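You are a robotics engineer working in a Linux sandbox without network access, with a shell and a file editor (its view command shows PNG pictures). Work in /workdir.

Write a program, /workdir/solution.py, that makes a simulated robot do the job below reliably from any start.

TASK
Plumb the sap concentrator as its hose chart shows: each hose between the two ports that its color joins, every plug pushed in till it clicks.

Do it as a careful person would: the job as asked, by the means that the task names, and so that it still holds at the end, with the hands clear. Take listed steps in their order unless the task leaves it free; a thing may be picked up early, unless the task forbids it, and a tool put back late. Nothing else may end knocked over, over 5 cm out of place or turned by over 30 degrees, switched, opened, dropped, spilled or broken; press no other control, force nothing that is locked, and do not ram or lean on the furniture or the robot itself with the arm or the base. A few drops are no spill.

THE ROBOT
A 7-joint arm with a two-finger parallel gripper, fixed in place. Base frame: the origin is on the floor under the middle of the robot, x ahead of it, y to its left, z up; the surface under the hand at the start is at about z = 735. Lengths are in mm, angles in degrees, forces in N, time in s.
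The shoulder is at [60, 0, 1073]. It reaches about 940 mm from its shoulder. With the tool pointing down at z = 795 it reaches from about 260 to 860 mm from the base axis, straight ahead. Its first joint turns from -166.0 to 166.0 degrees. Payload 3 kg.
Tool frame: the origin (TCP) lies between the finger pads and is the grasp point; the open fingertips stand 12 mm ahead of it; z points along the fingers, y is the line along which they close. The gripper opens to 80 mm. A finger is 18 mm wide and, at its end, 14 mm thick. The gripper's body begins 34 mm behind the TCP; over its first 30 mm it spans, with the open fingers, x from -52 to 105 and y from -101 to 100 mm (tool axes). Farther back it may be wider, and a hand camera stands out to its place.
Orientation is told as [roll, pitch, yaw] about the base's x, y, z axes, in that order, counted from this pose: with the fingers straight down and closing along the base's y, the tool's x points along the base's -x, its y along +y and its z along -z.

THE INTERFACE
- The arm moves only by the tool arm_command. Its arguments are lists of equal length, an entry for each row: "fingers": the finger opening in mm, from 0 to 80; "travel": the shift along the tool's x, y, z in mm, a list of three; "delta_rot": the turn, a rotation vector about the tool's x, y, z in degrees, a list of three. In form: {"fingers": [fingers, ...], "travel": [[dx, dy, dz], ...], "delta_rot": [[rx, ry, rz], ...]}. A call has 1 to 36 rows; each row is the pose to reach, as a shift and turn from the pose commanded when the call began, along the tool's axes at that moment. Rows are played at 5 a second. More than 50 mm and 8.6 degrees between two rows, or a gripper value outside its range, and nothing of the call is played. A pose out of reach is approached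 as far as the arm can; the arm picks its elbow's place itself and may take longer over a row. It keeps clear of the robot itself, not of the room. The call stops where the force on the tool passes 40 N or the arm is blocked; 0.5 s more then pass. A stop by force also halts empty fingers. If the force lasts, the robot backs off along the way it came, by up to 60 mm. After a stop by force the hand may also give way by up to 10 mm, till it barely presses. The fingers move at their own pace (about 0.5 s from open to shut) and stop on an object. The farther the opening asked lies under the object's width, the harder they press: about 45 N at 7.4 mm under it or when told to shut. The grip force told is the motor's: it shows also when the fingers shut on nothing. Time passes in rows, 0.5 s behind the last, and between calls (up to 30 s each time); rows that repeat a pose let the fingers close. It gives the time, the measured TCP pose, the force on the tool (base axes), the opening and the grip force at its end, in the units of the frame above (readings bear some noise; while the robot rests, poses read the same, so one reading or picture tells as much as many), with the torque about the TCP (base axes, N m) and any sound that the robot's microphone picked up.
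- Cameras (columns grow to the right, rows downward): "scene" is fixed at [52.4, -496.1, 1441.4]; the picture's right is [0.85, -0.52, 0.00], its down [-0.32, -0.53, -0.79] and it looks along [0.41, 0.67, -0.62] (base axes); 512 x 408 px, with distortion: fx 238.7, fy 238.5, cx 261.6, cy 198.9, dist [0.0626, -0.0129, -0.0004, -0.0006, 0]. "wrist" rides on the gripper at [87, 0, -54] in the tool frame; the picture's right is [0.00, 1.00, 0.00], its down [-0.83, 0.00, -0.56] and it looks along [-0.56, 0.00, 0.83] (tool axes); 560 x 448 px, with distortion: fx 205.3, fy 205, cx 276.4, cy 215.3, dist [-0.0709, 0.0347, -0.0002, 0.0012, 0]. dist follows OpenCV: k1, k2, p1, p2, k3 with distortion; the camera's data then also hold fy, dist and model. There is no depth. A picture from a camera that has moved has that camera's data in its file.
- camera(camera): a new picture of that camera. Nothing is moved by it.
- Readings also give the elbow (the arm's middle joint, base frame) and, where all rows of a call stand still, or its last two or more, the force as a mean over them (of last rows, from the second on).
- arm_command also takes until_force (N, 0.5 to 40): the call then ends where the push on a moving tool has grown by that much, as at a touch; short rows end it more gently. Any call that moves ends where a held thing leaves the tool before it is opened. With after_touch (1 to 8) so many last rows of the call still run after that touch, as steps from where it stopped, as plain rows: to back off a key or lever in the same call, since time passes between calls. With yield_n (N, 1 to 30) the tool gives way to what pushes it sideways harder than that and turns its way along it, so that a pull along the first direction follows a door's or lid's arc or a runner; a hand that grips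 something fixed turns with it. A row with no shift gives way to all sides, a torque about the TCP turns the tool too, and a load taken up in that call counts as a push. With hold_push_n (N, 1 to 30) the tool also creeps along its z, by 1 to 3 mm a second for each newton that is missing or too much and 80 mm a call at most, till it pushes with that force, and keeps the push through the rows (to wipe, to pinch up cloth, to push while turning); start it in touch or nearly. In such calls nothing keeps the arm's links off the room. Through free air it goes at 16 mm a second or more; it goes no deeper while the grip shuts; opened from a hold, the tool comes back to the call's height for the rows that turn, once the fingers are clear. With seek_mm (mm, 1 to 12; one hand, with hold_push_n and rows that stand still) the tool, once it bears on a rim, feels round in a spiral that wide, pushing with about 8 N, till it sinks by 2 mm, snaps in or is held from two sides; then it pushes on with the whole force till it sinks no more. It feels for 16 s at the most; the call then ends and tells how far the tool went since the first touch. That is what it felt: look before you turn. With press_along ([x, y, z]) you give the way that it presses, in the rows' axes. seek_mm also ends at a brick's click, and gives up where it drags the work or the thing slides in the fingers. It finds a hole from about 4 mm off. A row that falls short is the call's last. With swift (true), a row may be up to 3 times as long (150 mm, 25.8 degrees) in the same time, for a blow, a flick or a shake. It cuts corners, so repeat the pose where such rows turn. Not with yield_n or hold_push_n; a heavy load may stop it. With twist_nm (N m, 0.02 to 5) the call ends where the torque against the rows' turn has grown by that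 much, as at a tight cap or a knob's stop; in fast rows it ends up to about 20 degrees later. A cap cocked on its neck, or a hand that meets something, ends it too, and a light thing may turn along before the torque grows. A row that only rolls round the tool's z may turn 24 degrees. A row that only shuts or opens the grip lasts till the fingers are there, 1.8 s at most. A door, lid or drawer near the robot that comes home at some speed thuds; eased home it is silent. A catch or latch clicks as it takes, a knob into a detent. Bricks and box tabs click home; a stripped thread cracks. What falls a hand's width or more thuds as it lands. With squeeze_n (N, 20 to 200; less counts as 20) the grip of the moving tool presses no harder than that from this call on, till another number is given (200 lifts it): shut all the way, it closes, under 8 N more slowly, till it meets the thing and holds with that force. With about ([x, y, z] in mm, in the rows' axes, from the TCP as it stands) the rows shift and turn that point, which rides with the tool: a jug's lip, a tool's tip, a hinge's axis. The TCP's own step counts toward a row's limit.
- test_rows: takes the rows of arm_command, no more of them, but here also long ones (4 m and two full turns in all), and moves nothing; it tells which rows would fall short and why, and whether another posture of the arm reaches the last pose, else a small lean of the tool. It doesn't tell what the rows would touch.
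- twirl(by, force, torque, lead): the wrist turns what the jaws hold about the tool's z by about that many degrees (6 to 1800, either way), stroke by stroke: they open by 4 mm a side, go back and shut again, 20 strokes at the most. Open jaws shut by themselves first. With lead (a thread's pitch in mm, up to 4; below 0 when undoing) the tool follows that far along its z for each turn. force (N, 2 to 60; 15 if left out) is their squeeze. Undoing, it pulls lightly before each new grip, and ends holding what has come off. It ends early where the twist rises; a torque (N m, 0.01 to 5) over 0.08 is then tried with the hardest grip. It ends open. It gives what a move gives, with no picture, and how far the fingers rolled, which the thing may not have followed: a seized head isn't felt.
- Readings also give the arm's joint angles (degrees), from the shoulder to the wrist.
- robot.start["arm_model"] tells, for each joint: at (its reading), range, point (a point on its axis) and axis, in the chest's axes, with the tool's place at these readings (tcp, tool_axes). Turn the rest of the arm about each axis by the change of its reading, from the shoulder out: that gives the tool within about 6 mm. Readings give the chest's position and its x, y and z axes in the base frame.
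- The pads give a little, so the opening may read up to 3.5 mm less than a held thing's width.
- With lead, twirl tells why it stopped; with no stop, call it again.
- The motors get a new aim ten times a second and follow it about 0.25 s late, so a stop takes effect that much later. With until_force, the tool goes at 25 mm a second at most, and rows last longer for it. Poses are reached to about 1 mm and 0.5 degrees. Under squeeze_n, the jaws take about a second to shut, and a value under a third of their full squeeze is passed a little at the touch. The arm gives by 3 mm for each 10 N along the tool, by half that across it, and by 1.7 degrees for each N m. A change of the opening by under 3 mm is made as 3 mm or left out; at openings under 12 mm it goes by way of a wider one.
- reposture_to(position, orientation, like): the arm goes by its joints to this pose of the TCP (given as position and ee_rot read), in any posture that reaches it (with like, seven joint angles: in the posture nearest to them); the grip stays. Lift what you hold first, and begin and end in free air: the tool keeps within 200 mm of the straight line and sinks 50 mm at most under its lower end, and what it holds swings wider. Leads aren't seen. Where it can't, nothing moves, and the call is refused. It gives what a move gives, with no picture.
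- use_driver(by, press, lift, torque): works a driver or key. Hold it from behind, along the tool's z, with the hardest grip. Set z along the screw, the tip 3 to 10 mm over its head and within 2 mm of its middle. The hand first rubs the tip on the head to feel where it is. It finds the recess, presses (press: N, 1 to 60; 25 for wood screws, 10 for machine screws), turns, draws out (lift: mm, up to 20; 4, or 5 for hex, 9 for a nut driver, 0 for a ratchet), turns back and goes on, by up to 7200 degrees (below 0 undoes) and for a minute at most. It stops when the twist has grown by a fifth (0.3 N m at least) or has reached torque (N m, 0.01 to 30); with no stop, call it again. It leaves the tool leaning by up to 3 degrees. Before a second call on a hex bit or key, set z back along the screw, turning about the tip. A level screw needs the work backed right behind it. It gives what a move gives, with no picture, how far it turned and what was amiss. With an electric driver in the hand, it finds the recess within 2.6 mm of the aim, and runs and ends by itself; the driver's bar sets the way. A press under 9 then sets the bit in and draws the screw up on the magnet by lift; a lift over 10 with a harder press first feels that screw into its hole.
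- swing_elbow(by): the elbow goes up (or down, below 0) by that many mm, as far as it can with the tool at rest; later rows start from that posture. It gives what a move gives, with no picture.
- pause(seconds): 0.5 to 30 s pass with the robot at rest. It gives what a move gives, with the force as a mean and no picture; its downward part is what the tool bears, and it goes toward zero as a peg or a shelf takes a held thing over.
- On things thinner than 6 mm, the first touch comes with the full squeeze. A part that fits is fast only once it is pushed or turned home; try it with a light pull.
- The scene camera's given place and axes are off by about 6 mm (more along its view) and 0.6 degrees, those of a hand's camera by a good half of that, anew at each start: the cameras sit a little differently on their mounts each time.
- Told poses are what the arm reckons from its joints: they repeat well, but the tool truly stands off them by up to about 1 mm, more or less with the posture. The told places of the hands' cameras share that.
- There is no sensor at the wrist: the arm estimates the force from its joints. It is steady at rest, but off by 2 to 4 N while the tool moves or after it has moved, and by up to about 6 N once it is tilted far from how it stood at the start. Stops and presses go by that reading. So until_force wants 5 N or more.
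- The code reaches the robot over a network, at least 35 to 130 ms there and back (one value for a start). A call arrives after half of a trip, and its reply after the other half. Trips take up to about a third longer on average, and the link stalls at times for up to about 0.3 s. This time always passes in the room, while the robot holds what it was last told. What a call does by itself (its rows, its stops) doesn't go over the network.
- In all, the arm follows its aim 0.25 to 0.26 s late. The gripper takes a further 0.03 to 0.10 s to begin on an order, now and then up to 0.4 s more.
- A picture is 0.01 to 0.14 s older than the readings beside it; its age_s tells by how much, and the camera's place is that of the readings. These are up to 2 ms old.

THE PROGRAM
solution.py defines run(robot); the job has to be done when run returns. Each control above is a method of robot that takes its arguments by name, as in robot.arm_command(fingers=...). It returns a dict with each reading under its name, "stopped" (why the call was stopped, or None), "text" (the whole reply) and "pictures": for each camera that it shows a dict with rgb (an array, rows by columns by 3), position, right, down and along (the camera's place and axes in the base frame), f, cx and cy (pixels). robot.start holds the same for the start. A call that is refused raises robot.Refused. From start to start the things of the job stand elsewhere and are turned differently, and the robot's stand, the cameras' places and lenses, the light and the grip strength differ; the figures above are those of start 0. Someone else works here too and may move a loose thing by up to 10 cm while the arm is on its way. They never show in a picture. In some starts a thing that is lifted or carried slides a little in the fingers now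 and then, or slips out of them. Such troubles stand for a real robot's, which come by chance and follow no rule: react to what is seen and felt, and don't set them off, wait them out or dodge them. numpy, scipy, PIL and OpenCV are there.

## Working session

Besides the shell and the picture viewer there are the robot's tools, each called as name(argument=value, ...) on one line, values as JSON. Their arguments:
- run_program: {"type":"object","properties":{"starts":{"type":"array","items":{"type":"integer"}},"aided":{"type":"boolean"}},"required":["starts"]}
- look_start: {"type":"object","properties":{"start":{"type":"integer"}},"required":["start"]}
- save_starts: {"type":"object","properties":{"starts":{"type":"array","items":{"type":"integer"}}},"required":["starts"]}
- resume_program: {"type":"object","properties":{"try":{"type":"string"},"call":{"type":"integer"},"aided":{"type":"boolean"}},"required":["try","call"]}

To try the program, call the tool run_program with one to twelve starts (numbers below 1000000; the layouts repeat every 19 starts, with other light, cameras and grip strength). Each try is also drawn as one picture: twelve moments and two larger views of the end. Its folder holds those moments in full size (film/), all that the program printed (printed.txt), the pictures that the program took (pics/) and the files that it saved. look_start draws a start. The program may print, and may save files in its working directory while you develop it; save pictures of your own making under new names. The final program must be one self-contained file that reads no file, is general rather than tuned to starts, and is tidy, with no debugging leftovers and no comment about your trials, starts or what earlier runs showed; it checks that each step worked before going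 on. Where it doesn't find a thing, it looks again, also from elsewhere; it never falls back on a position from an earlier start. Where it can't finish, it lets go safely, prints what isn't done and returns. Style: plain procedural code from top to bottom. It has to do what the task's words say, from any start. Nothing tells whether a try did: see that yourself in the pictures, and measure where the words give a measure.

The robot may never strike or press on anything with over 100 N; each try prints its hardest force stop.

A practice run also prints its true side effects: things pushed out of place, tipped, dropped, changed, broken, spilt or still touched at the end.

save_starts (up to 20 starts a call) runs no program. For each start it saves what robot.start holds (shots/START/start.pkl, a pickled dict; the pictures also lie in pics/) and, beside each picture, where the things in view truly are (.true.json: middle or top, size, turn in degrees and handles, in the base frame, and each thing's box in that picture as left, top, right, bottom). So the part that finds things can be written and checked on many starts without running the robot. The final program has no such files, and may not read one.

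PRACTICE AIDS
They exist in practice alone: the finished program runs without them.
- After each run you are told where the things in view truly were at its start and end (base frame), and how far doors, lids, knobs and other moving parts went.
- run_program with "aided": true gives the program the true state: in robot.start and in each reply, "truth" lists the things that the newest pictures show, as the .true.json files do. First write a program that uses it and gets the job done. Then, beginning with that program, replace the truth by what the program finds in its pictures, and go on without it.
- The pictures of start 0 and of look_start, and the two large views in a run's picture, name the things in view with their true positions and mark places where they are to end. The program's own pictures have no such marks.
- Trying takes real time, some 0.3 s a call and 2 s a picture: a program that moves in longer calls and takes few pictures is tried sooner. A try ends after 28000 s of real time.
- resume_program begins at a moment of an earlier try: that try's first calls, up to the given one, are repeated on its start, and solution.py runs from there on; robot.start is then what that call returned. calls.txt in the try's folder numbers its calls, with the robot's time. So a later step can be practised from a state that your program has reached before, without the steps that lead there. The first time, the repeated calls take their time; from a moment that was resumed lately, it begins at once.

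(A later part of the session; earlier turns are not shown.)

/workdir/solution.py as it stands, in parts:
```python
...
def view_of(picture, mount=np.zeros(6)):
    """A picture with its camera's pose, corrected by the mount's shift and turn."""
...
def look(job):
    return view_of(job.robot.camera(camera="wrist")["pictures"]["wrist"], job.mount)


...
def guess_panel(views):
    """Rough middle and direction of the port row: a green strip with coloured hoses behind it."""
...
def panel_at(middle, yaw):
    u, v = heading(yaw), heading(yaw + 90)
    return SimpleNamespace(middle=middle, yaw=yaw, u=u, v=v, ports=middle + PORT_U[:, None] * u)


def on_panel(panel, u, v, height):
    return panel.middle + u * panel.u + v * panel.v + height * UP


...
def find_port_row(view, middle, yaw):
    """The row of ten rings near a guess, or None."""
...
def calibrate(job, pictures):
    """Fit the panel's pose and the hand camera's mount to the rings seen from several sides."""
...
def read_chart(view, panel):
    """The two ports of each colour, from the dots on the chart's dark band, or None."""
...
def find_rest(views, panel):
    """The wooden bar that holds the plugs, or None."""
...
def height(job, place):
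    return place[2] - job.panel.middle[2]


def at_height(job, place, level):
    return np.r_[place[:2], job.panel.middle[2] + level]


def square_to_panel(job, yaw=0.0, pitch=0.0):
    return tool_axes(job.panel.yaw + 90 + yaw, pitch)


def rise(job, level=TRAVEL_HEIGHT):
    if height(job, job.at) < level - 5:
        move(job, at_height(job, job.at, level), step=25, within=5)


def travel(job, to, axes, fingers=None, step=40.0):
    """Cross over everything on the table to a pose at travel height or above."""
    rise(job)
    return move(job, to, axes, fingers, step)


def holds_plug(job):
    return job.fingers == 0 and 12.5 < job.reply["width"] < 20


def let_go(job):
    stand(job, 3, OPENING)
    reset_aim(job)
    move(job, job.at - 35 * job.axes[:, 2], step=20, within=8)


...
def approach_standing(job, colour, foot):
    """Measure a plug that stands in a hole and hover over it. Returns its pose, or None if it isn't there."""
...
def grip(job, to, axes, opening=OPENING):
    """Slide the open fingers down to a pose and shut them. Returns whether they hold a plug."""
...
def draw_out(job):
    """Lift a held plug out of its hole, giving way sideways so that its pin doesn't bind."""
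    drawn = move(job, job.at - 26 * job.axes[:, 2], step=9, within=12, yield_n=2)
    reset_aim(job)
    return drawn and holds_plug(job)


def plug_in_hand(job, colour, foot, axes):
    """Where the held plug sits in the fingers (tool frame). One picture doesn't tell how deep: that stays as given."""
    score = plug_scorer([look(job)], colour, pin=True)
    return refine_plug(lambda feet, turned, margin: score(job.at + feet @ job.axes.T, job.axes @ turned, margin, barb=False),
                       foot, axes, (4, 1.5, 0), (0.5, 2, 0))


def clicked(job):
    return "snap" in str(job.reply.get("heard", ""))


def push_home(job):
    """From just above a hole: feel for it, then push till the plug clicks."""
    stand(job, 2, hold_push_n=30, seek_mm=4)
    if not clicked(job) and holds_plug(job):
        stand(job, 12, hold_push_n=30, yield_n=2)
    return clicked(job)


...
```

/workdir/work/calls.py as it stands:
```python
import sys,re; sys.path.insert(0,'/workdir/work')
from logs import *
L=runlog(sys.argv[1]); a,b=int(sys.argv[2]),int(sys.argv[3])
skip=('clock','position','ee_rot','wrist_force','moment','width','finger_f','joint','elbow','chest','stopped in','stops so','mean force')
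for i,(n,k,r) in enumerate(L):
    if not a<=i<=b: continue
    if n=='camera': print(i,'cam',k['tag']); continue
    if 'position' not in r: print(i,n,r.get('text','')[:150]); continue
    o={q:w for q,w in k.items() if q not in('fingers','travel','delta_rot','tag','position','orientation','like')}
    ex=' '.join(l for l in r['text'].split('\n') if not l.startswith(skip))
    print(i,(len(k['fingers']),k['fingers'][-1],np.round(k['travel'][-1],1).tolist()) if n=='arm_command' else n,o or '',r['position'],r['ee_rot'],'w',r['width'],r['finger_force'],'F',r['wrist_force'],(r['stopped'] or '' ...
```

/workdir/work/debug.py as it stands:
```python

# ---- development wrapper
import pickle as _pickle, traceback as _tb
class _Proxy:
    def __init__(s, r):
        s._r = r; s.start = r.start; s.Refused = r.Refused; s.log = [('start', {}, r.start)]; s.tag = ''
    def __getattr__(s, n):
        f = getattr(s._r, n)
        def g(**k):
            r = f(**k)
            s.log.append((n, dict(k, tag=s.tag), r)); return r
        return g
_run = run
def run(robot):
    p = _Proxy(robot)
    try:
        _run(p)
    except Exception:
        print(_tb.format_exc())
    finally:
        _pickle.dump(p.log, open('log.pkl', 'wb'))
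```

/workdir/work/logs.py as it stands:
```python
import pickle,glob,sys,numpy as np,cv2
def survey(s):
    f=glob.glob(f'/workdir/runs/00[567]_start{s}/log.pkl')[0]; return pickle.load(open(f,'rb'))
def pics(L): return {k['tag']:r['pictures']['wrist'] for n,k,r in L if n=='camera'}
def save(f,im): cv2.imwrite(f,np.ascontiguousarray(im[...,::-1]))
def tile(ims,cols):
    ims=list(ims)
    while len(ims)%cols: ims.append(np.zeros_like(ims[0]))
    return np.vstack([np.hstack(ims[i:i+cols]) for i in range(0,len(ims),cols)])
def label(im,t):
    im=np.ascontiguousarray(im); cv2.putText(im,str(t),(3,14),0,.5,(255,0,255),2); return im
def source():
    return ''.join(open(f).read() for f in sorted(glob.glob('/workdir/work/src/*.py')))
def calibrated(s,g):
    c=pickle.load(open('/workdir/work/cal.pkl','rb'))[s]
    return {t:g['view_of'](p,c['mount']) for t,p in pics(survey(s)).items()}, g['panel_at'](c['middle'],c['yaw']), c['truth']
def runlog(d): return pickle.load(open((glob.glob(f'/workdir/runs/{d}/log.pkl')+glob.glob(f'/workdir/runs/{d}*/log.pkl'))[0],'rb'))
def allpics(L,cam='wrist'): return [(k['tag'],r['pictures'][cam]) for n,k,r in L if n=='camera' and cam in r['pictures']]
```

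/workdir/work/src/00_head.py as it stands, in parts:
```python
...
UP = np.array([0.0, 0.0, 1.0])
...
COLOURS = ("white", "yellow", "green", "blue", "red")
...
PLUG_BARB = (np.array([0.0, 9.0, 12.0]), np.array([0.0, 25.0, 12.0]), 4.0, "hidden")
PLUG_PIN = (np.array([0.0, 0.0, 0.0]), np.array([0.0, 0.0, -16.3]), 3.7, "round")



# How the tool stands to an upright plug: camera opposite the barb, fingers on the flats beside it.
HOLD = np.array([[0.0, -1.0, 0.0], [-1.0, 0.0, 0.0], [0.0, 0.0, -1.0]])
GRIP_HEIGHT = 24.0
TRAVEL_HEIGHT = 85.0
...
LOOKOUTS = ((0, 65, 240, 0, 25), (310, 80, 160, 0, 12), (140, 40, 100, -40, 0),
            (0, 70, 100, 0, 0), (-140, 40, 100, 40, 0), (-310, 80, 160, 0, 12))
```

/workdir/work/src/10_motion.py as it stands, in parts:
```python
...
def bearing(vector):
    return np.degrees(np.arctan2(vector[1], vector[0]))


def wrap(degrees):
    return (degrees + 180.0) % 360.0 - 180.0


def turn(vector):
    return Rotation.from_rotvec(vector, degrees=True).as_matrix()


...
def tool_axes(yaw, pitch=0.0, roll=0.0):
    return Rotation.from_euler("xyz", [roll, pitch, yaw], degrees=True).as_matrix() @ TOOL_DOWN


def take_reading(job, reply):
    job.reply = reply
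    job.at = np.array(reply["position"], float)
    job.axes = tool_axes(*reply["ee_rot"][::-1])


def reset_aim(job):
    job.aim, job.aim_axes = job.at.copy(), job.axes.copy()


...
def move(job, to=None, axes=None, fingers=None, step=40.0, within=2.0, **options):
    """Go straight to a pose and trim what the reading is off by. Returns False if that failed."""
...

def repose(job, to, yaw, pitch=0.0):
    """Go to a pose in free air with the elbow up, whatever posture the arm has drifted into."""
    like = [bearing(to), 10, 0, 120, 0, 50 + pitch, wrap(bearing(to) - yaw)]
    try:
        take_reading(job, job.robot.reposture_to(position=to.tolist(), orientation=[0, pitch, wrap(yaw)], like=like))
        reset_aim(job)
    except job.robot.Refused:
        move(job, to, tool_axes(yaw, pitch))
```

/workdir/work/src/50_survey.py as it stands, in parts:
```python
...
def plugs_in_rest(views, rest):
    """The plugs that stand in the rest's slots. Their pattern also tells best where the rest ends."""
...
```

```bash
cd /workdir
cat > work/src/80_job.py <<'E'

# ---------------------------------------------------------------- the job

def find_panel(job):
    """Find the port row and calibrate the hand camera on it. Returns the pictures taken, or None."""
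    pictures = job.robot.start["pictures"].values()
    for side in (200, -200, 0):
        middle, yaw = guess_panel([view_of(picture) for picture in pictures])
        job.panel = panel_at(middle, yaw)
        repose(job, *LOOKOUTS[0])
        row = find_port_row(look(job), middle, yaw)
        if row:
            job.panel = row
            pictures = tour(job)
            if calibrate(job, pictures):
                return pictures
        repose(job, side, 0, 380, 0, 20)
        pictures = [look(job).picture, job.robot.camera(camera="scene")["pictures"]["scene"]]
    return None


def tour(job):
    pictures = []
    rise(job)
    for u, v, level, yaw, pitch in LOOKOUTS:
        travel(job, on_panel(job.panel, u, v, level), square_to_panel(job, yaw, pitch), 80)
        pictures.append(look(job).picture)
    return pictures


def find_wiring(job):
    wiring = None
    for pose in CHART_VIEWS:
        repose(job, *pose)
        wiring = read_chart(look(job), job.panel)
        if wiring:
            break
    repose(job, *LOOKOUTS[0])
    return wiring


def take_stock(job, pictures):
    """Note where the rest is and which plugs stand in it."""
    views = [view_of(picture, job.mount) for picture in pictures]
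    job.rest = find_rest(views, job.panel) or job.rest
    job.standing = plugs_in_rest(views, job.rest) if job.rest else []


def open_ports(job, colour):
    return [port for port in job.wiring[colour] if port not in job.connected]


def next_move(job, colour):
    """The standing plug to take next and its port: hoses don't cross themselves and are stretched least."""
    ports = open_ports(job, colour)
    plugs = sorted((plug for plug in job.standing if plug.colour == colour), key=lambda plug: plug.foot @ job.panel.u)
    if len(ports) == 1:
        return max(plugs, key=lambda plug: plug.score), ports[0]
    left, right = plugs[0], plugs[-1]
    if np.linalg.norm(right.foot - job.panel.ports[ports[0]]) < np.linalg.norm(left.foot - job.panel.ports[ports[1]]):
        return left, ports[0]
    return right, ports[1]


def pick(job, standing):
    """Take a standing plug out of its hole. Returns where its foot is in the tool frame, or None."""
    plug = approach_standing(job, standing.colour, standing.foot)
    if plug is None:
        return None
    yaw = bearing(plug.axes[:, 1]) - 90
    job.note(f"pick {standing.colour} s{plug.score:.2f} yaw {wrap(yaw - job.panel.yaw):.0f}")
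    if grip(job, plug.foot + GRIP_HEIGHT * plug.axes[:, 2], turn(yaw * UP) @ HOLD):
        foot = np.array([0.0, 0.0, job.at[2] - plug.foot[2]])
        if draw_out(job):
            return foot
    job.note("pick failed", True)
    let_go(job)
    return None


def plug_in(job, colour, port, foot):
    """Carry the held plug to a port and push it home. Returns whether it clicked."""
    place = job.panel.ports[port]
    axes = square_to_panel(job, -20 if port == job.wiring[colour][0] else 20)
    travel(job, at_height(job, place, TRAVEL_HEIGHT), axes, step=20)
    for _ in range(4):
        if not holds_plug(job):
            job.note("lost", True)
            return False
        held = plug_in_hand(job, colour, foot, HOLD.T)
        job.note_held(colour, held, foot)
        tip = held.foot - PIN_LENGTH * held.axes[:, 2]
        move(job, place + 16 * UP - axes @ tip, axes, step=20, within=0.5)
        if move(job, place + 3 * UP - axes @ tip, step=10, within=0.5, until_force=7) and push_home(job):
            return True
        job.note("no click", True)
        depth = PIN_LENGTH + foot[2] - height(job, job.at)
        if depth > 6:
            return False
        foot = foot - depth * UP
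        reset_aim(job)
        rise(job)
    return False


def connect(job, colour):
    """Bring one more plug of a colour into its port. Returns whether that worked."""
    if sum(plug.colour == colour for plug in job.standing) < len(open_ports(job, colour)):
        job.note(f"loose {colour}", True)
        return False
    standing, port = next_move(job, colour)
    job.standing = [plug for plug in job.standing if plug is not standing]
    foot = pick(job, standing)
    if foot is None:
        take_stock(job, tour(job))
        return False
    done = plug_in(job, colour, port, foot)
    if done:
        job.connected[port] = colour
    job.note(f"port {port} {done} h{height(job, job.at) - foot[2]:.1f}")
    let_go(job)
    return done


def run(robot):
    job = SimpleNamespace(robot=robot, mount=np.zeros(6), fingers=80.0, rest=None, standing=[], connected={})
    dev(job)
    take_reading(job, robot.start)
    reset_aim(job)
    pictures = find_panel(job)
    take_stock(job, pictures)
    job.wiring = find_wiring(job)
    job.note(f"{job.wiring and sum(job.wiring.values(), [])} {''.join(p.colour[0] for p in job.standing)}", True)
    for colour in COLOURS:
        for _ in range(4):
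            if open_ports(job, colour):
                connect(job, colour)
    travel(job, on_panel(job.panel, 0, 30, 240), square_to_panel(job, 0, 20), 80)
    job.note(f"end {sorted(job.connected)}", True)
E
python3 - <<'E'
s=open('/workdir/work/src/10_motion.py').read()
a=s.index('\n\ndef repose')
s=s[:a]+'''
def repose(job, u, v, level, yaw, pitch):
    """Go to a pose over the panel with the elbow up, whatever posture the arm has drifted into."""
    to, yaw = on_panel(job.panel, u, v, level), job.panel.yaw + 90 + yaw
    like = [bearing(to), 10, 0, 120, 0, 50 + pitch, wrap(bearing(to) - yaw)]
    try:
        take_reading(job, job.robot.reposture_to(position=to.tolist(), orientation=[0, pitch, wrap(yaw)], like=like))
        reset_aim(job)
    except job.robot.Refused:
        move(job, to, tool_axes(yaw, pitch))

'''
open('/workdir/work/src/10_motion.py','w').write(s)
s=open('/workdir/work/src/00_head.py').read()
s=s.replace('''"round")



''','''"round")
PIN_LENGTH = 20.0

''')
s+='''CHART_VIEWS = ((0, 20, 420, 0, -20), (0, 60, 400, 0, -25), (-90, 20, 420, -12, -20), (90, 20, 420, 12, -20))


'''
open('/workdir/work/src/00_head.py','w').write(s)
E
cat > work/dev.py <<'E'

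# ---- development notes
def extra(r):
    return ' '.join(l for l in r['text'].split('\n') if not l.startswith(('clock','position','ee_rot','wrist_force','moment','width','finger_f','joint','elbow','chest')))
def uvh(job,p):
    d=np.array(p)-job.panel.middle; return np.round([d@job.panel.u,d@job.panel.v,d[2]],1)
def brief(job):
    r=job.reply
    return f"t={r['clock']} uvh={uvh(job,job.at)} w={r['width']} F={r['wrist_force']} {r['stopped'] or ''} {extra(r)}"[:260]
def true_near(job,c,p):
    T=[t for t in job.robot.log[-1][2].get('truth',[]) if t['name']==c+' hose plug']
    return min(T,key=lambda t:np.linalg.norm(t['centre']-p)) if T else None
def show(job,name=None):
    T=job.robot.camera(camera='scene').get('truth',[])+job.robot.camera(camera='wrist').get('truth',[]); out=[]
    for t in T:
        if 'plug' in t['name'] and (name is None or name in t['name']) and not any(t['centre']==o['centre'] for o in out):
            out.append(t); print('   ',t['name'][:-10],uvh(job,t['centre']).round(),'tilt',t['tilt'],'yaw',round(wrap(t['yaw']-job.panel.yaw)))
    return out
def desc(job,p):
    if p is None: return 'None'
    P=job.panel
    return f"s{p.score:.2f} uvh {uvh(job,p.foot+p.axes@[0,4.5,5]).round()} tilt {np.degrees(np.arccos(p.axes[2,2])):.0f} top {wrap(bearing(p.axes[:,2])-P.yaw):.0f} barb {wrap(bearing(p.axes[:,1])-P.yaw):.0f} el {np.degrees(np.arcsin(p.axes[2,1])):.0f}"
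def dev(job):
    f=open('notes.txt','w')
    def note(t,loud=False):
        n=len(job.robot.log)-1
        job.robot.tag=t.split(' s0')[0][:20]
        if hasattr(job,'panel'): job.robot.log[0][1].update(mount=job.mount,middle=job.panel.middle,yaw=job.panel.yaw)
        print(n,t,brief(job),file=f,flush=True)
        if loud: print(n,t,brief(job))
    def note_held(c,h,foot):
        t=true_near(job,c,job.at); tf=job.axes.T@(t['centre']-job.at)+[4.5,0,5]-foot if t else np.zeros(3)
        note(f"held s{h.score:.2f} {np.round(h.foot-foot,1)} p{np.degrees(np.arcsin(h.axes[0,2])):.0f} true {np.round(tf)} t{t and t['tilt']}",np.abs(tf).max()>2.6 or bool(t and t['tilt']>5))
    job.note,job.note_held=note,note_held
E
cat > work/mk.sh <<'E'
#!/bin/bash
cd /workdir; cat work/src/*.py work/dev.py "$@" work/debug.py > solution.py; python3 -c "import ast;ast.parse(open('solution.py').read())"
E
chmod +x work/mk.sh; sed -i 's/    return (\[job.rest.slots.*/    return ([plug.foot for plug in job.standing]/' work/src/70_loose.py; work/mk.sh; grep -n -A3 "def standing_plugs" solution.py
```

```text
655:def standing_plugs(job):
656-    return ([plug.foot for plug in job.standing]
657-            + [job.panel.ports[k] for k in job.connected])
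658-
```

run_program(starts=[19,25,26,27,28,30], aided=true)

```text
start 19: the program ran to its end; ended at 347 s after 263 calls; force stops 2, the hardest at 40 N; side effects: none; picture: runs/013_start19/film.png
truly, at the start (base frame, mm): white hose middle [353.0, 646.0, 751.0]; white hose plug middle [268.0, 616.0, 766.0], turned -46.0 degrees; white hose plug middle [318.0, 563.0, 766.0], turned -48.0 degrees; yellow hose middle [441.0, 553.0, 751.0]; yellow hose plug middle [357.0, 523.0, 766.0], turned -47.0 degrees; yellow hose plug middle [406.0, 471.0, 766.0], turned -47.0 degrees; green hose middle [529.0, 460.0, 751.0]; green hose plug middle [445.0, 430.0, 766.0], turned -47.0 degrees; green hose plug middle [494.0, 378.0, 766.0], turned -47.0 degrees; blue hose middle [617.0, 367.0, 751.0]; blue hose plug middle [533.0, 337.0, 766.0], turned -47.0 degrees; blue hose plug middle [582.0, 285.0, 766.0], turned -47.0 degrees; red hose middle [705.0, 274.0, 751.0]; red hose plug middle [621.0, 244.0, 766.0], turned -47.0 degrees; red hose plug middle [670.0, 192.0, 766.0], turned -47.0 degrees; hose rest middle [466.0, 401.0, 748.0], turned -47.0 degrees
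truly, at the end (base frame, mm): white hose middle [346.0, 549.0, 771.0]; white hose plug middle [247.0, 530.0, 766.0], turned -65.0 degrees; white hose plug middle [327.0, 450.0, 766.0], turned -25.0 degrees; yellow hose middle [381.0, 550.0, 762.0]; yellow hose plug middle [291.0, 486.0, 766.0], turned -65.0 degrees; yellow hose plug middle [403.0, 472.0, 767.0], turned -22.0 degrees; green hose middle [510.0, 385.0, 769.0]; green hose plug middle [411.0, 366.0, 766.0], turned -65.0 degrees; green hose plug middle [491.0, 286.0, 766.0], turned -25.0 degrees; blue hose middle [567.0, 322.0, 772.0]; blue hose plug middle [455.0, 322.0, 766.0], turned -64.0 degrees; blue hose plug middle [572.0, 204.0, 766.0], turned -21.0 degrees; red hose middle [632.0, 263.0, 773.0]; red hose plug middle [531.0, 246.0, 771.0], turned -65.0 degrees; red hose plug middle [615.0, 162.0, 766.0], turned -25.0 degrees; hose rest middle [464.0, 402.0, 748.0], turned -47.0 degrees
17 [0, 2, 1, 3, 4, 6, 5, 8, 7, 9] wwyyggbbrr t=22.2 uvh=[  0.3  64.8 240. ] w=80.0 F=[-0.5, 1.1, -0.8]  
74 held s0.59 [ 6.4  0.8 -0. ] p2 true [ 5. -0. -1.] t0 t=92.5 uvh=[-200.8    0.4   84.9] w=16.6 F=[-1.4, 1.4, -1.6]  stops so far: 1, the hardest at 40 N
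252 held s0.64 [-2.5  0.6 -0. ] p2 true [-3. -0. -1.] t2 t=326.7 uvh=[138.8  -0.2  85.1] w=16.6 F=[-0.5, 1.1, -1.3]  stops so far: 2, the hardest at 40 N
258 no click t=340.2 uvh=[138.6  -2.3  28.4] w=16.6 F=[-1.4, 2.2, 28.7]  mean force: [-3.44, 0.18, 26.66] stops so far: 2, the hardest at 40 N
261 loose red t=344.5 uvh=[138.7  -1.7  64.2] w=30.6 F=[-1.1, 1.1, -1.2]  stops so far: 2, the hardest at 40 N
261 loose red t=344.5 uvh=[138.7  -1.7  64.2] w=30.6 F=[-1.1, 1.1, -1.2]  stops so far: 2, the hardest at 40 N
263 end [0, 1, 2, 4, 5, 6, 8, 9] t=347.4 uvh=[ -0.4  29.1 240.2] w=79.5 F=[-0.2, -0.3, 0.0]  stops so far: 2, the hardest at 40 N

start 25: the program ran to its end; ended at 359 s after 264 calls; force stops 0; side effects: none; picture: runs/013_start25/film.png
truly, at the start (base frame, mm): white hose middle [389.0, 685.0, 751.0]; white hose plug middle [300.0, 659.0, 766.0], turned -44.0 degrees; white hose plug middle [353.0, 609.0, 766.0], turned -44.0 degrees; yellow hose middle [482.0, 595.0, 751.0]; yellow hose plug middle [393.0, 571.0, 766.0], turned -44.0 degrees; yellow hose plug middle [445.0, 521.0, 766.0], turned -44.0 degrees; green hose middle [574.0, 506.0, 751.0]; green hose plug middle [486.0, 483.0, 766.0], turned -44.0 degrees; green hose plug middle [538.0, 433.0, 766.0], turned -44.0 degrees; blue hose middle [667.0, 417.0, 751.0]; blue hose plug middle [579.0, 395.0, 766.0], turned -44.0 degrees; blue hose plug middle [631.0, 345.0, 766.0], turned -44.0 degrees; red hose middle [759.0, 328.0, 751.0]; red hose plug middle [672.0, 306.0, 766.0], turned -43.0 degrees; red hose plug middle [724.0, 257.0, 766.0], turned -44.0 degrees; hose rest middle [509.0, 454.0, 748.0], turned -44.0 degrees
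truly, at the end (base frame, mm): white hose middle [387.0, 577.0, 772.0]; white hose plug middle [282.0, 566.0, 766.0], turned -65.0 degrees; white hose plug middle [362.0, 486.0, 766.0], turned -25.0 degrees; yellow hose middle [431.0, 532.0, 770.0]; yellow hose plug middle [326.0, 522.0, 766.0], turned -65.0 degrees; yellow hose plug middle [406.0, 442.0, 766.0], turned -26.0 degrees; green hose middle [552.0, 409.0, 772.0]; green hose plug middle [446.0, 401.0, 766.0], turned -65.0 degrees; green hose plug middle [526.0, 321.0, 766.0], turned -25.0 degrees; blue hose middle [608.0, 351.0, 769.0]; blue hose plug middle [490.0, 358.0, 766.0], turned -65.0 degrees; blue hose plug middle [608.0, 239.0, 766.0], turned -24.0 degrees; red hose middle [672.0, 288.0, 772.0]; red hose plug middle [567.0, 281.0, 766.0], turned -65.0 degrees; red hose plug middle [651.0, 197.0, 766.0], turned -25.0 degrees; hose rest middle [509.0, 452.0, 748.0], turned -43.0 degrees
17 [0, 2, 1, 3, 4, 6, 5, 8, 7, 9] wwyyggbbrr t=23.6 uvh=[  0.   65.1 240.4] w=80.0 F=[-0.4, -0.5, -0.6]  
29 held s0.69 [-0.4  0.1 -0. ] p1 true [-3. -1.  1.] t0 t=38.1 uvh=[-262.8   -0.    85. ] w=16.7 F=[1.5, 0.8, -1.4]  
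52 held s0.60 [-0.9  0.3 -0. ] p0 true [-3. -0. -1.] t0 t=69.3 uvh=[-146.9   -0.4   84.5] w=16.6 F=[0.1, -0.9, -1.8]  
128 held s0.74 [ 8.9  0.2 -0. ] p3 true [ 9. -1. -1.] t3 t=169.2 uvh=[-84.7  -0.1  84.8] w=15.9 F=[0.3, -0.1, -0.5]  
264 end [0, 1, 2, 3, 4, 5, 6, 7, 8, 9] t=359.3 uvh=[-1.000e-01  3.080e+01  2.398e+02] w=79.6 F=[-0.2, -0.5, -1.2]

start 26: the program ran to its end; ended at 358 s after 257 calls; force stops 0; side effects: none; picture: runs/013_start26/film.png
truly, at the start (base frame, mm): white hose middle [402.0, 754.0, 751.0]; white hose plug middle [320.0, 728.0, 766.0], turned -45.0 degrees; yellow hose middle [492.0, 663.0, 751.0]; yellow hose plug middle [410.0, 636.0, 766.0], turned -45.0 degrees; yellow hose plug middle [460.0, 585.0, 766.0], turned -46.0 degrees; green hose middle [582.0, 572.0, 751.0]; green hose plug middle [500.0, 545.0, 766.0], turned -45.0 degrees; green hose plug middle [550.0, 494.0, 766.0], turned -46.0 degrees; blue hose middle [672.0, 481.0, 751.0]; blue hose plug middle [589.0, 454.0, 766.0], turned -45.0 degrees; blue hose plug middle [640.0, 402.0, 766.0], turned -46.0 degrees; red hose middle [762.0, 390.0, 751.0]; red hose plug middle [679.0, 362.0, 766.0], turned -45.0 degrees; red hose plug middle [729.0, 311.0, 766.0], turned -46.0 degrees
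truly, at the end (base frame, mm): white hose middle [382.0, 650.0, 772.0]; white hose plug middle [282.0, 636.0, 766.0], turned -65.0 degrees; white hose plug middle [362.0, 556.0, 766.0], turned -25.0 degrees; yellow hose middle [426.0, 608.0, 770.0]; yellow hose plug middle [326.0, 592.0, 766.0], turned -65.0 degrees; yellow hose plug middle [406.0, 513.0, 766.0], turned -25.0 degrees; green hose middle [544.0, 489.0, 771.0]; green hose plug middle [446.0, 472.0, 766.0], turned -65.0 degrees; green hose plug middle [526.0, 392.0, 777.0], turned -25.0 degrees; blue hose middle [608.0, 422.0, 770.0]; blue hose plug middle [490.0, 428.0, 766.0], turned -67.0 degrees; blue hose plug middle [608.0, 310.0, 766.0], turned -25.0 degrees; red hose middle [667.0, 366.0, 773.0]; red hose plug middle [566.0, 352.0, 766.0], turned -64.0 degrees; red hose plug middle [650.0, 268.0, 766.0], turned -25.0 degrees; hose rest middle [521.0, 516.0, 748.0], turned -45.0 degrees
17 [0, 2, 1, 3, 4, 6, 5, 8, 7, 9] wwyyggbbrr t=25.3 uvh=[2.00e-01 6.45e+01 2.40e+02] w=80.2 F=[-0.8, -1.2, -2.3]  
148 no click t=202.5 uvh=[85.9 -2.8 33.7] w=16.7 F=[-1.4, -1.1, 30.4]  mean force: [-2.73, -2.72, 26.01]
151 loose green t=206.4 uvh=[85.9 -3.3 68.8] w=30.8 F=[-0.4, -0.1, -2.8]  
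151 loose green t=206.4 uvh=[85.9 -3.3 68.8] w=30.8 F=[-0.4, -0.1, -2.8]  
198 held s0.61 [ 5.5  0.3 -0. ] p-2 true [-4. -1. 10.] t8 t=269.9 uvh=[31.6 -0.2 85. ] w=16.3 F=[2.4, -0.5, -2.9]  
202 no click t=274.4 uvh=[33.6  6.6 54.6] w=16.3 F=[0.2, 0.5, -2.2] stopped in row 3: the force on the tool changed by as much as was asked; the commanded pose now lies on the row's line, as far along as the tool got stopped in row 3: the force on the tool changed by as mu
204 held s0.81 [-2.1  0.1 -0.1] p-6 true [-3. -1. -0.] t11 t=275.6 uvh=[33.9  6.6 84.6] w=16.3 F=[0.8, -1.0, -2.3]  
257 end [0, 1, 2, 3, 4, 5, 7, 8, 9] t=357.7 uvh=[ -0.7  29.8 240. ] w=79.8 F=[-0.1, -1.7, -2.8]

start 27: the program ran to its end; ended at 307 s after 222 calls; force stops 0; side effects: none; picture: runs/013_start27/film.png
truly, at the start (base frame, mm): white hose middle [402.0, 604.0, 751.0]; white hose plug middle [324.0, 568.0, 766.0], turned -42.0 degrees; white hose plug middle [377.0, 520.0, 766.0], turned -42.0 degrees; yellow hose middle [497.0, 517.0, 751.0]; yellow hose plug middle [419.0, 482.0, 766.0], turned -42.0 degrees; yellow hose plug middle [473.0, 434.0, 766.0], turned -42.0 degrees; green hose middle [591.0, 430.0, 750.0]; green hose plug middle [515.0, 397.0, 766.0], turned -42.0 degrees; green hose plug middle [568.0, 349.0, 766.0], turned -42.0 degrees; blue hose middle [684.0, 343.0, 750.0]; blue hose plug middle [610.0, 312.0, 766.0], turned -42.0 degrees; blue hose plug middle [664.0, 264.0, 766.0], turned -42.0 degrees; red hose middle [777.0, 255.0, 750.0]; red hose plug middle [706.0, 227.0, 766.0], turned -42.0 degrees; red hose plug middle [759.0, 179.0, 766.0], turned -42.0 degrees; hose rest middle [538.0, 370.0, 748.0], turned -42.0 degrees
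truly, at the end (base frame, mm): white hose middle [376.0, 518.0, 771.0]; white hose plug middle [282.0, 495.0, 766.0], turned -65.0 degrees; white hose plug middle [362.0, 415.0, 766.0], turned -25.0 degrees; yellow hose middle [421.0, 471.0, 772.0]; yellow hose plug middle [326.0, 451.0, 766.0], turned -65.0 degrees; yellow hose plug middle [406.0, 371.0, 766.0], turned -25.0 degrees; green hose middle [540.0, 350.0, 770.0]; green hose plug middle [446.0, 331.0, 766.0], turned -65.0 degrees; green hose plug middle [526.0, 251.0, 766.0], turned -25.0 degrees; blue hose middle [601.0, 283.0, 770.0]; blue hose plug middle [490.0, 287.0, 766.0], turned -65.0 degrees; blue hose plug middle [608.0, 169.0, 766.0], turned -25.0 degrees; red hose middle [660.0, 221.0, 771.0]; red hose plug middle [566.0, 210.0, 766.0], turned -65.0 degrees; red hose plug middle [650.0, 127.0, 766.0], turned -25.0 degrees; hose rest middle [534.0, 373.0, 748.0], turned -42.0 degrees
17 [0, 2, 1, 3, 4, 6, 5, 8, 7, 9] wwyyggbbrr t=21.9 uvh=[  0.3  65.6 239.7] w=80.0 F=[-1.9, -0.1, 0.4]  
222 end [0, 1, 2, 3, 4, 5, 6, 7, 8, 9] t=306.5 uvh=[ -0.3  30.5 240.1] w=80.0 F=[-1.9, -0.7, -0.4]

start 28: the program ran to its end; ended at 320 s after 230 calls; force stops 1, the hardest at 40 N; side effects: none; picture: runs/013_start28/film.png
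truly, at the start (base frame, mm): white hose middle [359.0, 568.0, 751.0]; white hose plug middle [279.0, 529.0, 766.0], turned -40.0 degrees; white hose plug middle [334.0, 482.0, 766.0], turned -41.0 degrees; yellow hose middle [457.0, 481.0, 751.0]; yellow hose plug middle [376.0, 446.0, 766.0], turned -41.0 degrees; yellow hose plug middle [431.0, 399.0, 766.0], turned -41.0 degrees; green hose middle [552.0, 396.0, 751.0]; green hose plug middle [473.0, 363.0, 766.0], turned -41.0 degrees; green hose plug middle [528.0, 316.0, 766.0], turned -41.0 degrees; blue hose middle [646.0, 309.0, 750.0]; blue hose plug middle [571.0, 279.0, 766.0], turned -40.0 degrees; blue hose plug middle [625.0, 233.0, 766.0], turned -41.0 degrees; red hose middle [741.0, 223.0, 751.0]; red hose plug middle [668.0, 196.0, 766.0], turned -40.0 degrees; red hose plug middle [723.0, 149.0, 766.0], turned -41.0 degrees; hose rest middle [498.0, 336.0, 748.0], turned -41.0 degrees
truly, at the end (base frame, mm): white hose middle [346.0, 479.0, 771.0]; white hose plug middle [247.0, 460.0, 766.0], turned -64.0 degrees; white hose plug middle [327.0, 380.0, 766.0], turned -25.0 degrees; yellow hose middle [389.0, 433.0, 772.0]; yellow hose plug middle [291.0, 415.0, 766.0], turned -64.0 degrees; yellow hose plug middle [370.0, 336.0, 766.0], turned -23.0 degrees; green hose middle [509.0, 311.0, 770.0]; green hose plug middle [411.0, 295.0, 766.0], turned -65.0 degrees; green hose plug middle [491.0, 215.0, 766.0], turned -25.0 degrees; blue hose middle [568.0, 245.0, 770.0]; blue hose plug middle [455.0, 251.0, 766.0], turned -65.0 degrees; blue hose plug middle [573.0, 133.0, 766.0], turned -25.0 degrees; red hose middle [627.0, 182.0, 771.0]; red hose plug middle [531.0, 175.0, 766.0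], turned -64.0 degrees; red hose plug middle [615.0, 91.0, 766.0], turned -25.0 degrees; hose rest middle [500.0, 332.0, 748.0], turned -41.0 degrees
17 [0, 2, 1, 3, 4, 6, 5, 8, 7, 9] wwyyggbbrr t=22.1 uvh=[ -0.7  65.  239.7] w=80.0 F=[-0.1, 0.6, -1.0]  
50 held s0.55 [-1.2  0.1 -0. ] p4 true [-3.  1.  0.] t1 t=65.2 uvh=[-147.4    0.4   84.7] w=16.1 F=[-1.5, 1.4, -0.9]  
230 end [0, 1, 2, 3, 4, 5, 6, 7, 8, 9] t=320.4 uvh=[ -0.4  30.3 240.2] w=80.0 F=[0.3, 1.7, -0.5]  stops so far: 1, the hardest at 40 N

start 30: the program ran to its end; ended at 372 s after 267 calls; force stops 4, the hardest at 54 N; side effects: none; picture: runs/013_start30/film.png
truly, at the start (base frame, mm): white hose middle [359.0, 610.0, 758.0]; white hose plug middle [309.0, 579.0, 766.0], turned -52.0 degrees; white hose plug middle [354.0, 523.0, 766.0], turned -52.0 degrees; yellow hose middle [465.0, 495.0, 750.0]; yellow hose plug middle [389.0, 479.0, 766.0], turned -51.0 degrees; yellow hose plug middle [434.0, 423.0, 766.0], turned -52.0 degrees; green hose middle [550.0, 399.0, 750.0]; green hose plug middle [469.0, 379.0, 766.0], turned -51.0 degrees; green hose plug middle [513.0, 323.0, 766.0], turned -52.0 degrees; blue hose middle [633.0, 301.0, 751.0]; blue hose plug middle [548.0, 279.0, 766.0], turned -51.0 degrees; blue hose plug middle [593.0, 222.0, 766.0], turned -51.0 degrees; red hose middle [715.0, 202.0, 751.0]; red hose plug middle [628.0, 179.0, 766.0], turned -51.0 degrees; red hose plug middle [673.0, 122.0, 766.0], turned -51.0 degrees; hose rest middle [487.0, 348.0, 748.0], turned -51.0 degrees
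truly, at the end (base frame, mm): white hose middle [319.0, 476.0, 759.0]; white hose plug middle [247.0, 458.0, 766.0], turned -90.0 degrees; white hose plug middle [327.0, 380.0, 766.0], turned -25.0 degrees; yellow hose middle [383.0, 430.0, 769.0]; yellow hose plug middle [291.0, 416.0, 766.0], turned -65.0 degrees; yellow hose plug middle [370.0, 336.0, 766.0], turned -25.0 degrees; green hose middle [524.0, 241.0, 797.0]; green hose plug middle [411.0, 292.0, 767.0], turned -108.0 degrees; green hose plug middle [493.0, 211.0, 769.0], turned -98.0 degrees; blue hose middle [554.0, 308.0, 763.0]; blue hose plug middle [455.0, 252.0, 769.0], turned -64.0 degrees; blue hose plug middle [591.0, 223.0, 766.0], turned -8.0 degrees; red hose middle [630.0, 188.0, 789.0]; red hose plug middle [531.0, 175.0, 766.0], turned -65.0 degrees; red hose plug middle [615.0, 91.0, 766.0], turned -25.0 degrees; hose rest middle [488.0, 347.0, 748.0], turned -51.0 degrees
17 [0, 2, 1, 3, 4, 6, 5, 8, 7, 9] wwyyggbbrr t=22.6 uvh=[ -0.3  65.5 239. ] w=80.0 F=[-0.1, -0.9, 0.1]  
27 pick failed t=35.4 uvh=[-304.6  126.7   48.4] w=0.0 F=[0.4, 0.1, -1.0] stopped in row 4: the held thing left the tool; the commanded pose is now the measured one stopped in row 4: the held thing left the tool; the commanded pose is now the measured one
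54 held s0.55 [-1.7 -0.9 -0. ] p-0 true [-4. -3. -0.] t0 t=68.2 uvh=[-262.6    0.4   84.5] w=17.9 F=[0.9, 1.1, -0.5]  
97 held s0.70 [-0.5  0.1 -0. ] p3 true [-3. -0. -1.] t0 t=126.6 uvh=[-201.    -0.3   84.5] w=16.8 F=[1.2, 0.5, -0.4]  
191 no click t=260.1 uvh=[30.   0.4 28.4] w=16.0 F=[0.3, 0.5, 22.3]  mean force: [-1.7, -0.78, 23.92]
194 loose blue t=264.1 uvh=[29.2  1.5 64.5] w=31.2 F=[3.0, 1.4, -2.1]  
194 loose blue t=264.1 uvh=[29.2  1.5 64.5] w=31.2 F=[3.0, 1.4, -2.1]  
194 loose blue t=264.1 uvh=[29.2  1.5 64.5] w=31.2 F=[3.0, 1.4, -2.1]  
201 pick failed t=272.5 uvh=[190.1  53.8  40.4] w=32.0 F=[-7.7, 4.1, -0.7] stopped in row 1: the force on the tool changed by as much as was asked; the commanded pose now lies on the row's line, as far along as the tool got stops so far: 3, the hardest at 54 N stopped in row 
233 held s0.25 [13.4 -0.1 -0. ] p1 true [-1. -1. 15.] t1 t=312.0 uvh=[2.623e+02 2.000e-01 8.470e+01] w=15.2 F=[2.1, -1.5, -0.8]  stops so far: 4, the hardest at 54 N
237 no click t=316.4 uvh=[259.4  12.   60. ] w=15.2 F=[0.0, -1.5, 1.2] stopped in row 2: the force on the tool changed by as much as was asked; the commanded pose now lies on the row's line, as far along as the tool got stops so far: 4, the hardest at 54 N stopped in row 2
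267 end [0, 1, 2, 3, 4, 6, 7, 9] t=372.2 uvh=[  0.3  30.2 239.8] w=80.0 F=[1.0, -0.5, -0.3]  stops so far: 4, the hardest at 54 N
```

```bash
cd /workdir; cut -c1-170 runs/013_start30/notes.txt; python3 work/calls.py 013_start19 252 259;  python3 work/calls.py 013_start26 142 149
```

```text
17 [0, 2, 1, 3, 4, 6, 5, 8, 7, 9] wwyyggbbrr t=22.6 uvh=[ -0.3  65.5 239. ] w=80.0 F=[-0.1, -0.9, 0.1]  
21 pick white s0.50 yaw -27 t=27.1 uvh=[-301.8  127.2   71.2] w=31.6 F=[0.2, 0.8, -1.1]  
27 pick failed t=35.4 uvh=[-304.6  126.7   48.4] w=0.0 F=[0.4, 0.1, -1.0] stopped in row 4: the held thing left the tool; the commanded pose is now the measured one stopp
45 pick white s0.55 yaw 20 t=56.5 uvh=[-302.2  126.4   69.9] w=30.8 F=[0.4, -0.7, -0.1]  
54 held s0.55 [-1.7 -0.9 -0. ] p-0 true [-4. -3. -0.] t0 t=68.2 uvh=[-262.6    0.4   84.5] w=17.9 F=[0.9, 1.1, -0.5]  
61 port 0 True h-0.5 t=79.9 uvh=[-265.    -2.5   23.3] w=17.9 F=[0.2, 0.5, 0.1] stopped in row 2: it sank and bears again, or is held from two sides; the commanded pose i
68 pick white s0.65 yaw 9 t=87.0 uvh=[-229.3  119.5   70.1] w=30.8 F=[-0.3, 0.2, 0.0]  
76 held s0.49 [-2.8 -0.4 -0. ] p3 true [-3. -1. -1.] t4 t=98.1 uvh=[-147.2   -0.6   84.5] w=16.8 F=[-0.1, 0.6, -0.5]  
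81 port 2 True h-0.9 t=108.3 uvh=[-146.2   -1.6   23.4] w=16.8 F=[1.5, 0.0, 1.3] stopped in row 2: it sank and bears again, or is held from two sides; the commanded pose 
88 pick yellow s0.55 yaw -6 t=115.3 uvh=[-174.1  114.6   69.5] w=30.4 F=[0.3, 0.4, -0.5]  
97 held s0.70 [-0.5  0.1 -0. ] p3 true [-3. -0. -1.] t0 t=126.6 uvh=[-201.    -0.3   84.5] w=16.8 F=[1.2, 0.5, -0.4]  
103 port 1 True h-0.8 t=137.1 uvh=[-201.8   -1.    22.7] w=16.8 F=[1.0, 0.6, 0.5] stopped in row 2: it sank and bears again, or is held from two sides; the commanded pose
110 pick yellow s0.41 yaw 44 t=145.0 uvh=[-102.6  104.3   69.6] w=30.4 F=[1.4, -0.1, 0.6]  
118 held s0.41 [-3.6 -0.3 -0. ] p2 true [-2. -1. -1.] t2 t=155.4 uvh=[-85.4  -0.3  83.9] w=16.8 F=[0.3, -0.1, -1.1]  
123 port 3 True h-0.2 t=164.8 uvh=[-84.9  -1.   23.5] w=16.8 F=[1.1, 0.4, -0.4] stopped in row 2: it sank and bears again, or is held from two sides; the commanded pose i
130 pick green s0.64 yaw -7 t=171.8 uvh=[-48.9  99.8  70.3] w=30.4 F=[0.5, -0.6, 0.4]  
139 held s0.66 [ 1.3 -0.7 -0. ] p4 true [-1. -1. -1.] t0 t=183.1 uvh=[-31.6  -0.2  85.1] w=16.8 F=[1.3, 1.3, -1.4]  
146 port 4 True h0.1 t=194.0 uvh=[-31.8   0.1  23.9] w=16.8 F=[0.0, -2.5, 3.7] stopped in row 2: it sank and bears again, or is held from two sides; the commanded pose is
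153 pick green s0.43 yaw 25 t=201.2 uvh=[24.8 87.4 69.6] w=30.4 F=[0.6, -0.1, 0.4]  
162 held s0.64 [ 0.5  0.  -0. ] p3 true [-1. -1.  0.] t1 t=212.8 uvh=[85.9 -0.7 84.9] w=16.8 F=[0.4, -1.1, 0.2]  
170 port 6 True h-0.4 t=231.1 uvh=[85.  -0.6 23.6] w=16.8 F=[0.2, -0.5, 29.6]  mean force: [-1.57, -1.15, 25.24] heard: snap
178 pick blue s0.26 yaw -8 t=239.6 uvh=[79.1 83.2 70.1] w=30.4 F=[0.4, 0.0, -0.6]  
186 held s0.39 [ 1.4 -0.4 -0. ] p2 true [-2. -0.  0.] t1 t=249.8 uvh=[29.8 -1.  85.7] w=16.4 F=[7.5, 2.2, -6.6]  
191 no click t=260.1 uvh=[30.   0.4 28.4] w=16.0 F=[0.3, 0.5, 22.3]  mean force: [-1.7, -0.78, 23.92]
191 port 5 False h4.0 t=260.1 uvh=[30.   0.4 28.4] w=16.0 F=[0.3, 0.5, 22.3]  mean force: [-1.7, -0.78, 23.92]
194 loose blue t=264.1 uvh=[29.2  1.5 64.5] w=31.2 F=[3.0, 1.4, -2.1]  
194 loose blue t=264.1 uvh=[29.2  1.5 64.5] w=31.2 F=[3.0, 1.4, -2.1]  
194 loose blue t=264.1 uvh=[29.2  1.5 64.5] w=31.2 F=[3.0, 1.4, -2.1]  
199 pick red s0.55 yaw -8 t=269.6 uvh=[186.6  59.7  53.4] w=36.3 F=[-8.4, 2.8, -2.3] stopped in row 3: the force on the tool passed its limit at 51 N (the readings are fr
201 pick failed t=272.5 uvh=[190.1  53.8  40.4] w=32.0 F=[-7.7, 4.1, -0.7] stopped in row 1: the force on the tool changed by as much as was asked; the commanded pose now
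224 pick red s0.56 yaw -8 t=300.9 uvh=[277.5  62.6  69.4] w=31.2 F=[-0.5, -0.5, -0.3]  stops so far: 4, the hardest at 54 N
233 held s0.25 [13.4 -0.1 -0. ] p1 true [-1. -1. 15.] t1 t=312.0 uvh=[2.623e+02 2.000e-01 8.470e+01] w=15.2 F=[2.1, -1.5, -0.8]  stops so far: 4, the hardest at 54 N
237 no click t=316.4 uvh=[259.4  12.   60. ] w=15.2 F=[0.0, -1.5, 1.2] stopped in row 2: the force on the tool changed by as much as was asked; the commanded pose now lie
239 held s0.53 [-0.6 -0.2 -0. ] p-0 true [-1. -0. -0.] t0 t=317.6 uvh=[258.5  11.8  84.7] w=15.2 F=[2.0, 0.1, -1.3]  stops so far: 4, the hardest at 54 N
244 port 9 True h13.6 t=339.2 uvh=[261.7  -1.1  38.3] w=15.2 F=[0.1, 0.7, 2.4] stopped in row 2: it sank and bears again, or is held from two sides; the commanded pose is
251 pick red s0.45 yaw -2 t=345.8 uvh=[206.3  69.   69.5] w=31.2 F=[0.5, -0.6, -0.2]  stops so far: 4, the hardest at 54 N
258 held s0.46 [ 0.7 -0.6 -0. ] p-0 true [-2. -1.  0.] t3 t=354.9 uvh=[139.5   0.2  85.7] w=16.8 F=[1.1, -0.5, 0.3]  stops so far: 4, the hardest at 54 N
263 port 7 True h-0.5 t=366.6 uvh=[138.2  -0.6  23.1] w=16.8 F=[0.1, -1.1, 0.2] stopped in row 2: it sank and bears again, or is held from two sides; the commanded pose i
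267 end [0, 1, 2, 3, 4, 6, 7, 9] t=372.2 uvh=[  0.3  30.2 239.8] w=80.0 F=[1.0, -0.5, -0.3]  stops so far: 4, the hardest at 54 N
252 cam pick red
253 (3, 0.0, [3.1, -0.5, 24.5])  [523.3, 242.4, 821.3] [-0.4, -0.1, 25.1] w 16.6 49.2 F [-1.5, 1.7, 0.0]  
254 (2, 0.0, [-0.3, -0.2, -0.1])  [523.3, 242.4, 821.2] [0.1, 0.0, 24.6] w 16.6 49.1 F [-1.1, 1.8, -0.3]  
255 (2, 0.0, [-0.3, -0.2, -0.2])  [524.2, 242.8, 821.3] [0.2, 0.0, 25.1] w 16.6 48.5 F [-1.0, 1.2, -0.1]  
256 (3, 0.0, [0.6, -0.2, 12.9]) {'until_force': 7} [523.5, 242.0, 808.7] [0.1, 0.0, 25.1] w 16.6 49.1 F [-1.3, 1.1, 0.0]  
257 (2, 0.0, [0.0, 0.0, 0.0]) {'hold_push_n': 30, 'seek_mm': 4} [524.2, 242.9, 789.6] [-0.2, 0.2, 25.1] w 16.6 49.1 F [0.0, 0.0, -0.2] stopped in row 2: it sank and bears again, or is held from two sides;  the tool went since the first touch: [0.4, 0.5, -8.8]
258 (12, 0.0, [0.0, 0.0, 0.0]) {'hold_push_n': 30, 'yield_n': 2} [524.4, 242.8, 789.3] [0.1, -0.2, 25.2] w 16.6 49.2 F [-1.4, 2.2, 28.7]  
259 (3, 31.0, [0.0, 0.0, 0.0])  [524.4, 242.8, 789.3] [0.1, -0.2, 25.2] w 30.6 0.1 F [-1.3, 1.2, 0.3]  
142 (3, 0.0, [1.8, 0.2, 25.2])  [522.9, 387.6, 821.2] [-0.1, 0.0, 64.8] w 16.7 46.8 F [-1.3, -0.5, -1.1]  
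143 (2, 0.0, [0.1, -0.5, 0.5])  [522.9, 387.6, 821.3] [-0.1, 0.0, 64.8] w 16.7 46.9 F [-1.3, -0.6, -1.1]  
144 (2, 0.0, [0.1, -0.5, 0.6])  [524.2, 387.6, 819.9] [-0.1, 0.0, 65.2] w 16.7 46.7 F [-2.1, -0.1, -1.5]  
145 (3, 0.0, [0.7, 0.7, 12.1]) {'until_force': 7} [522.5, 387.1, 807.4] [-0.1, 0.0, 65.3] w 16.7 47.5 F [-0.2, -0.7, -0.1]  
146 (2, 0.0, [-0.5, -0.7, -0.3]) {'until_force': 7} [523.1, 387.2, 807.9] [-0.1, 0.0, 65.3] w 16.7 46.6 F [-1.1, -1.0, -0.3]  
147 (2, 0.0, [0.0, 0.0, 0.0]) {'hold_push_n': 30, 'seek_mm': 4} [522.5, 384.9, 796.4] [0.2, -0.8, 65.1] w 16.7 46.7 F [1.7, 0.8, -3.3] stopped in row 2: it sank and bears again, or is held from two sides;  the tool went since the first touch: [-0.6, -1.4, -2.1]
148 (12, 0.0, [0.0, 0.0, 0.0]) {'hold_push_n': 30, 'yield_n': 2} [522.9, 386.2, 794.6] [-0.1, -1.5, 65.9] w 16.7 46.8 F [-1.4, -1.1, 30.4]  
149 (3, 31.0, [0.0, 0.0, 0.0])  [522.8, 386.2, 794.5] [0.0, -1.5, 65.9] w 30.8 0.0 F [-0.5, -1.9, -0.5]  
```

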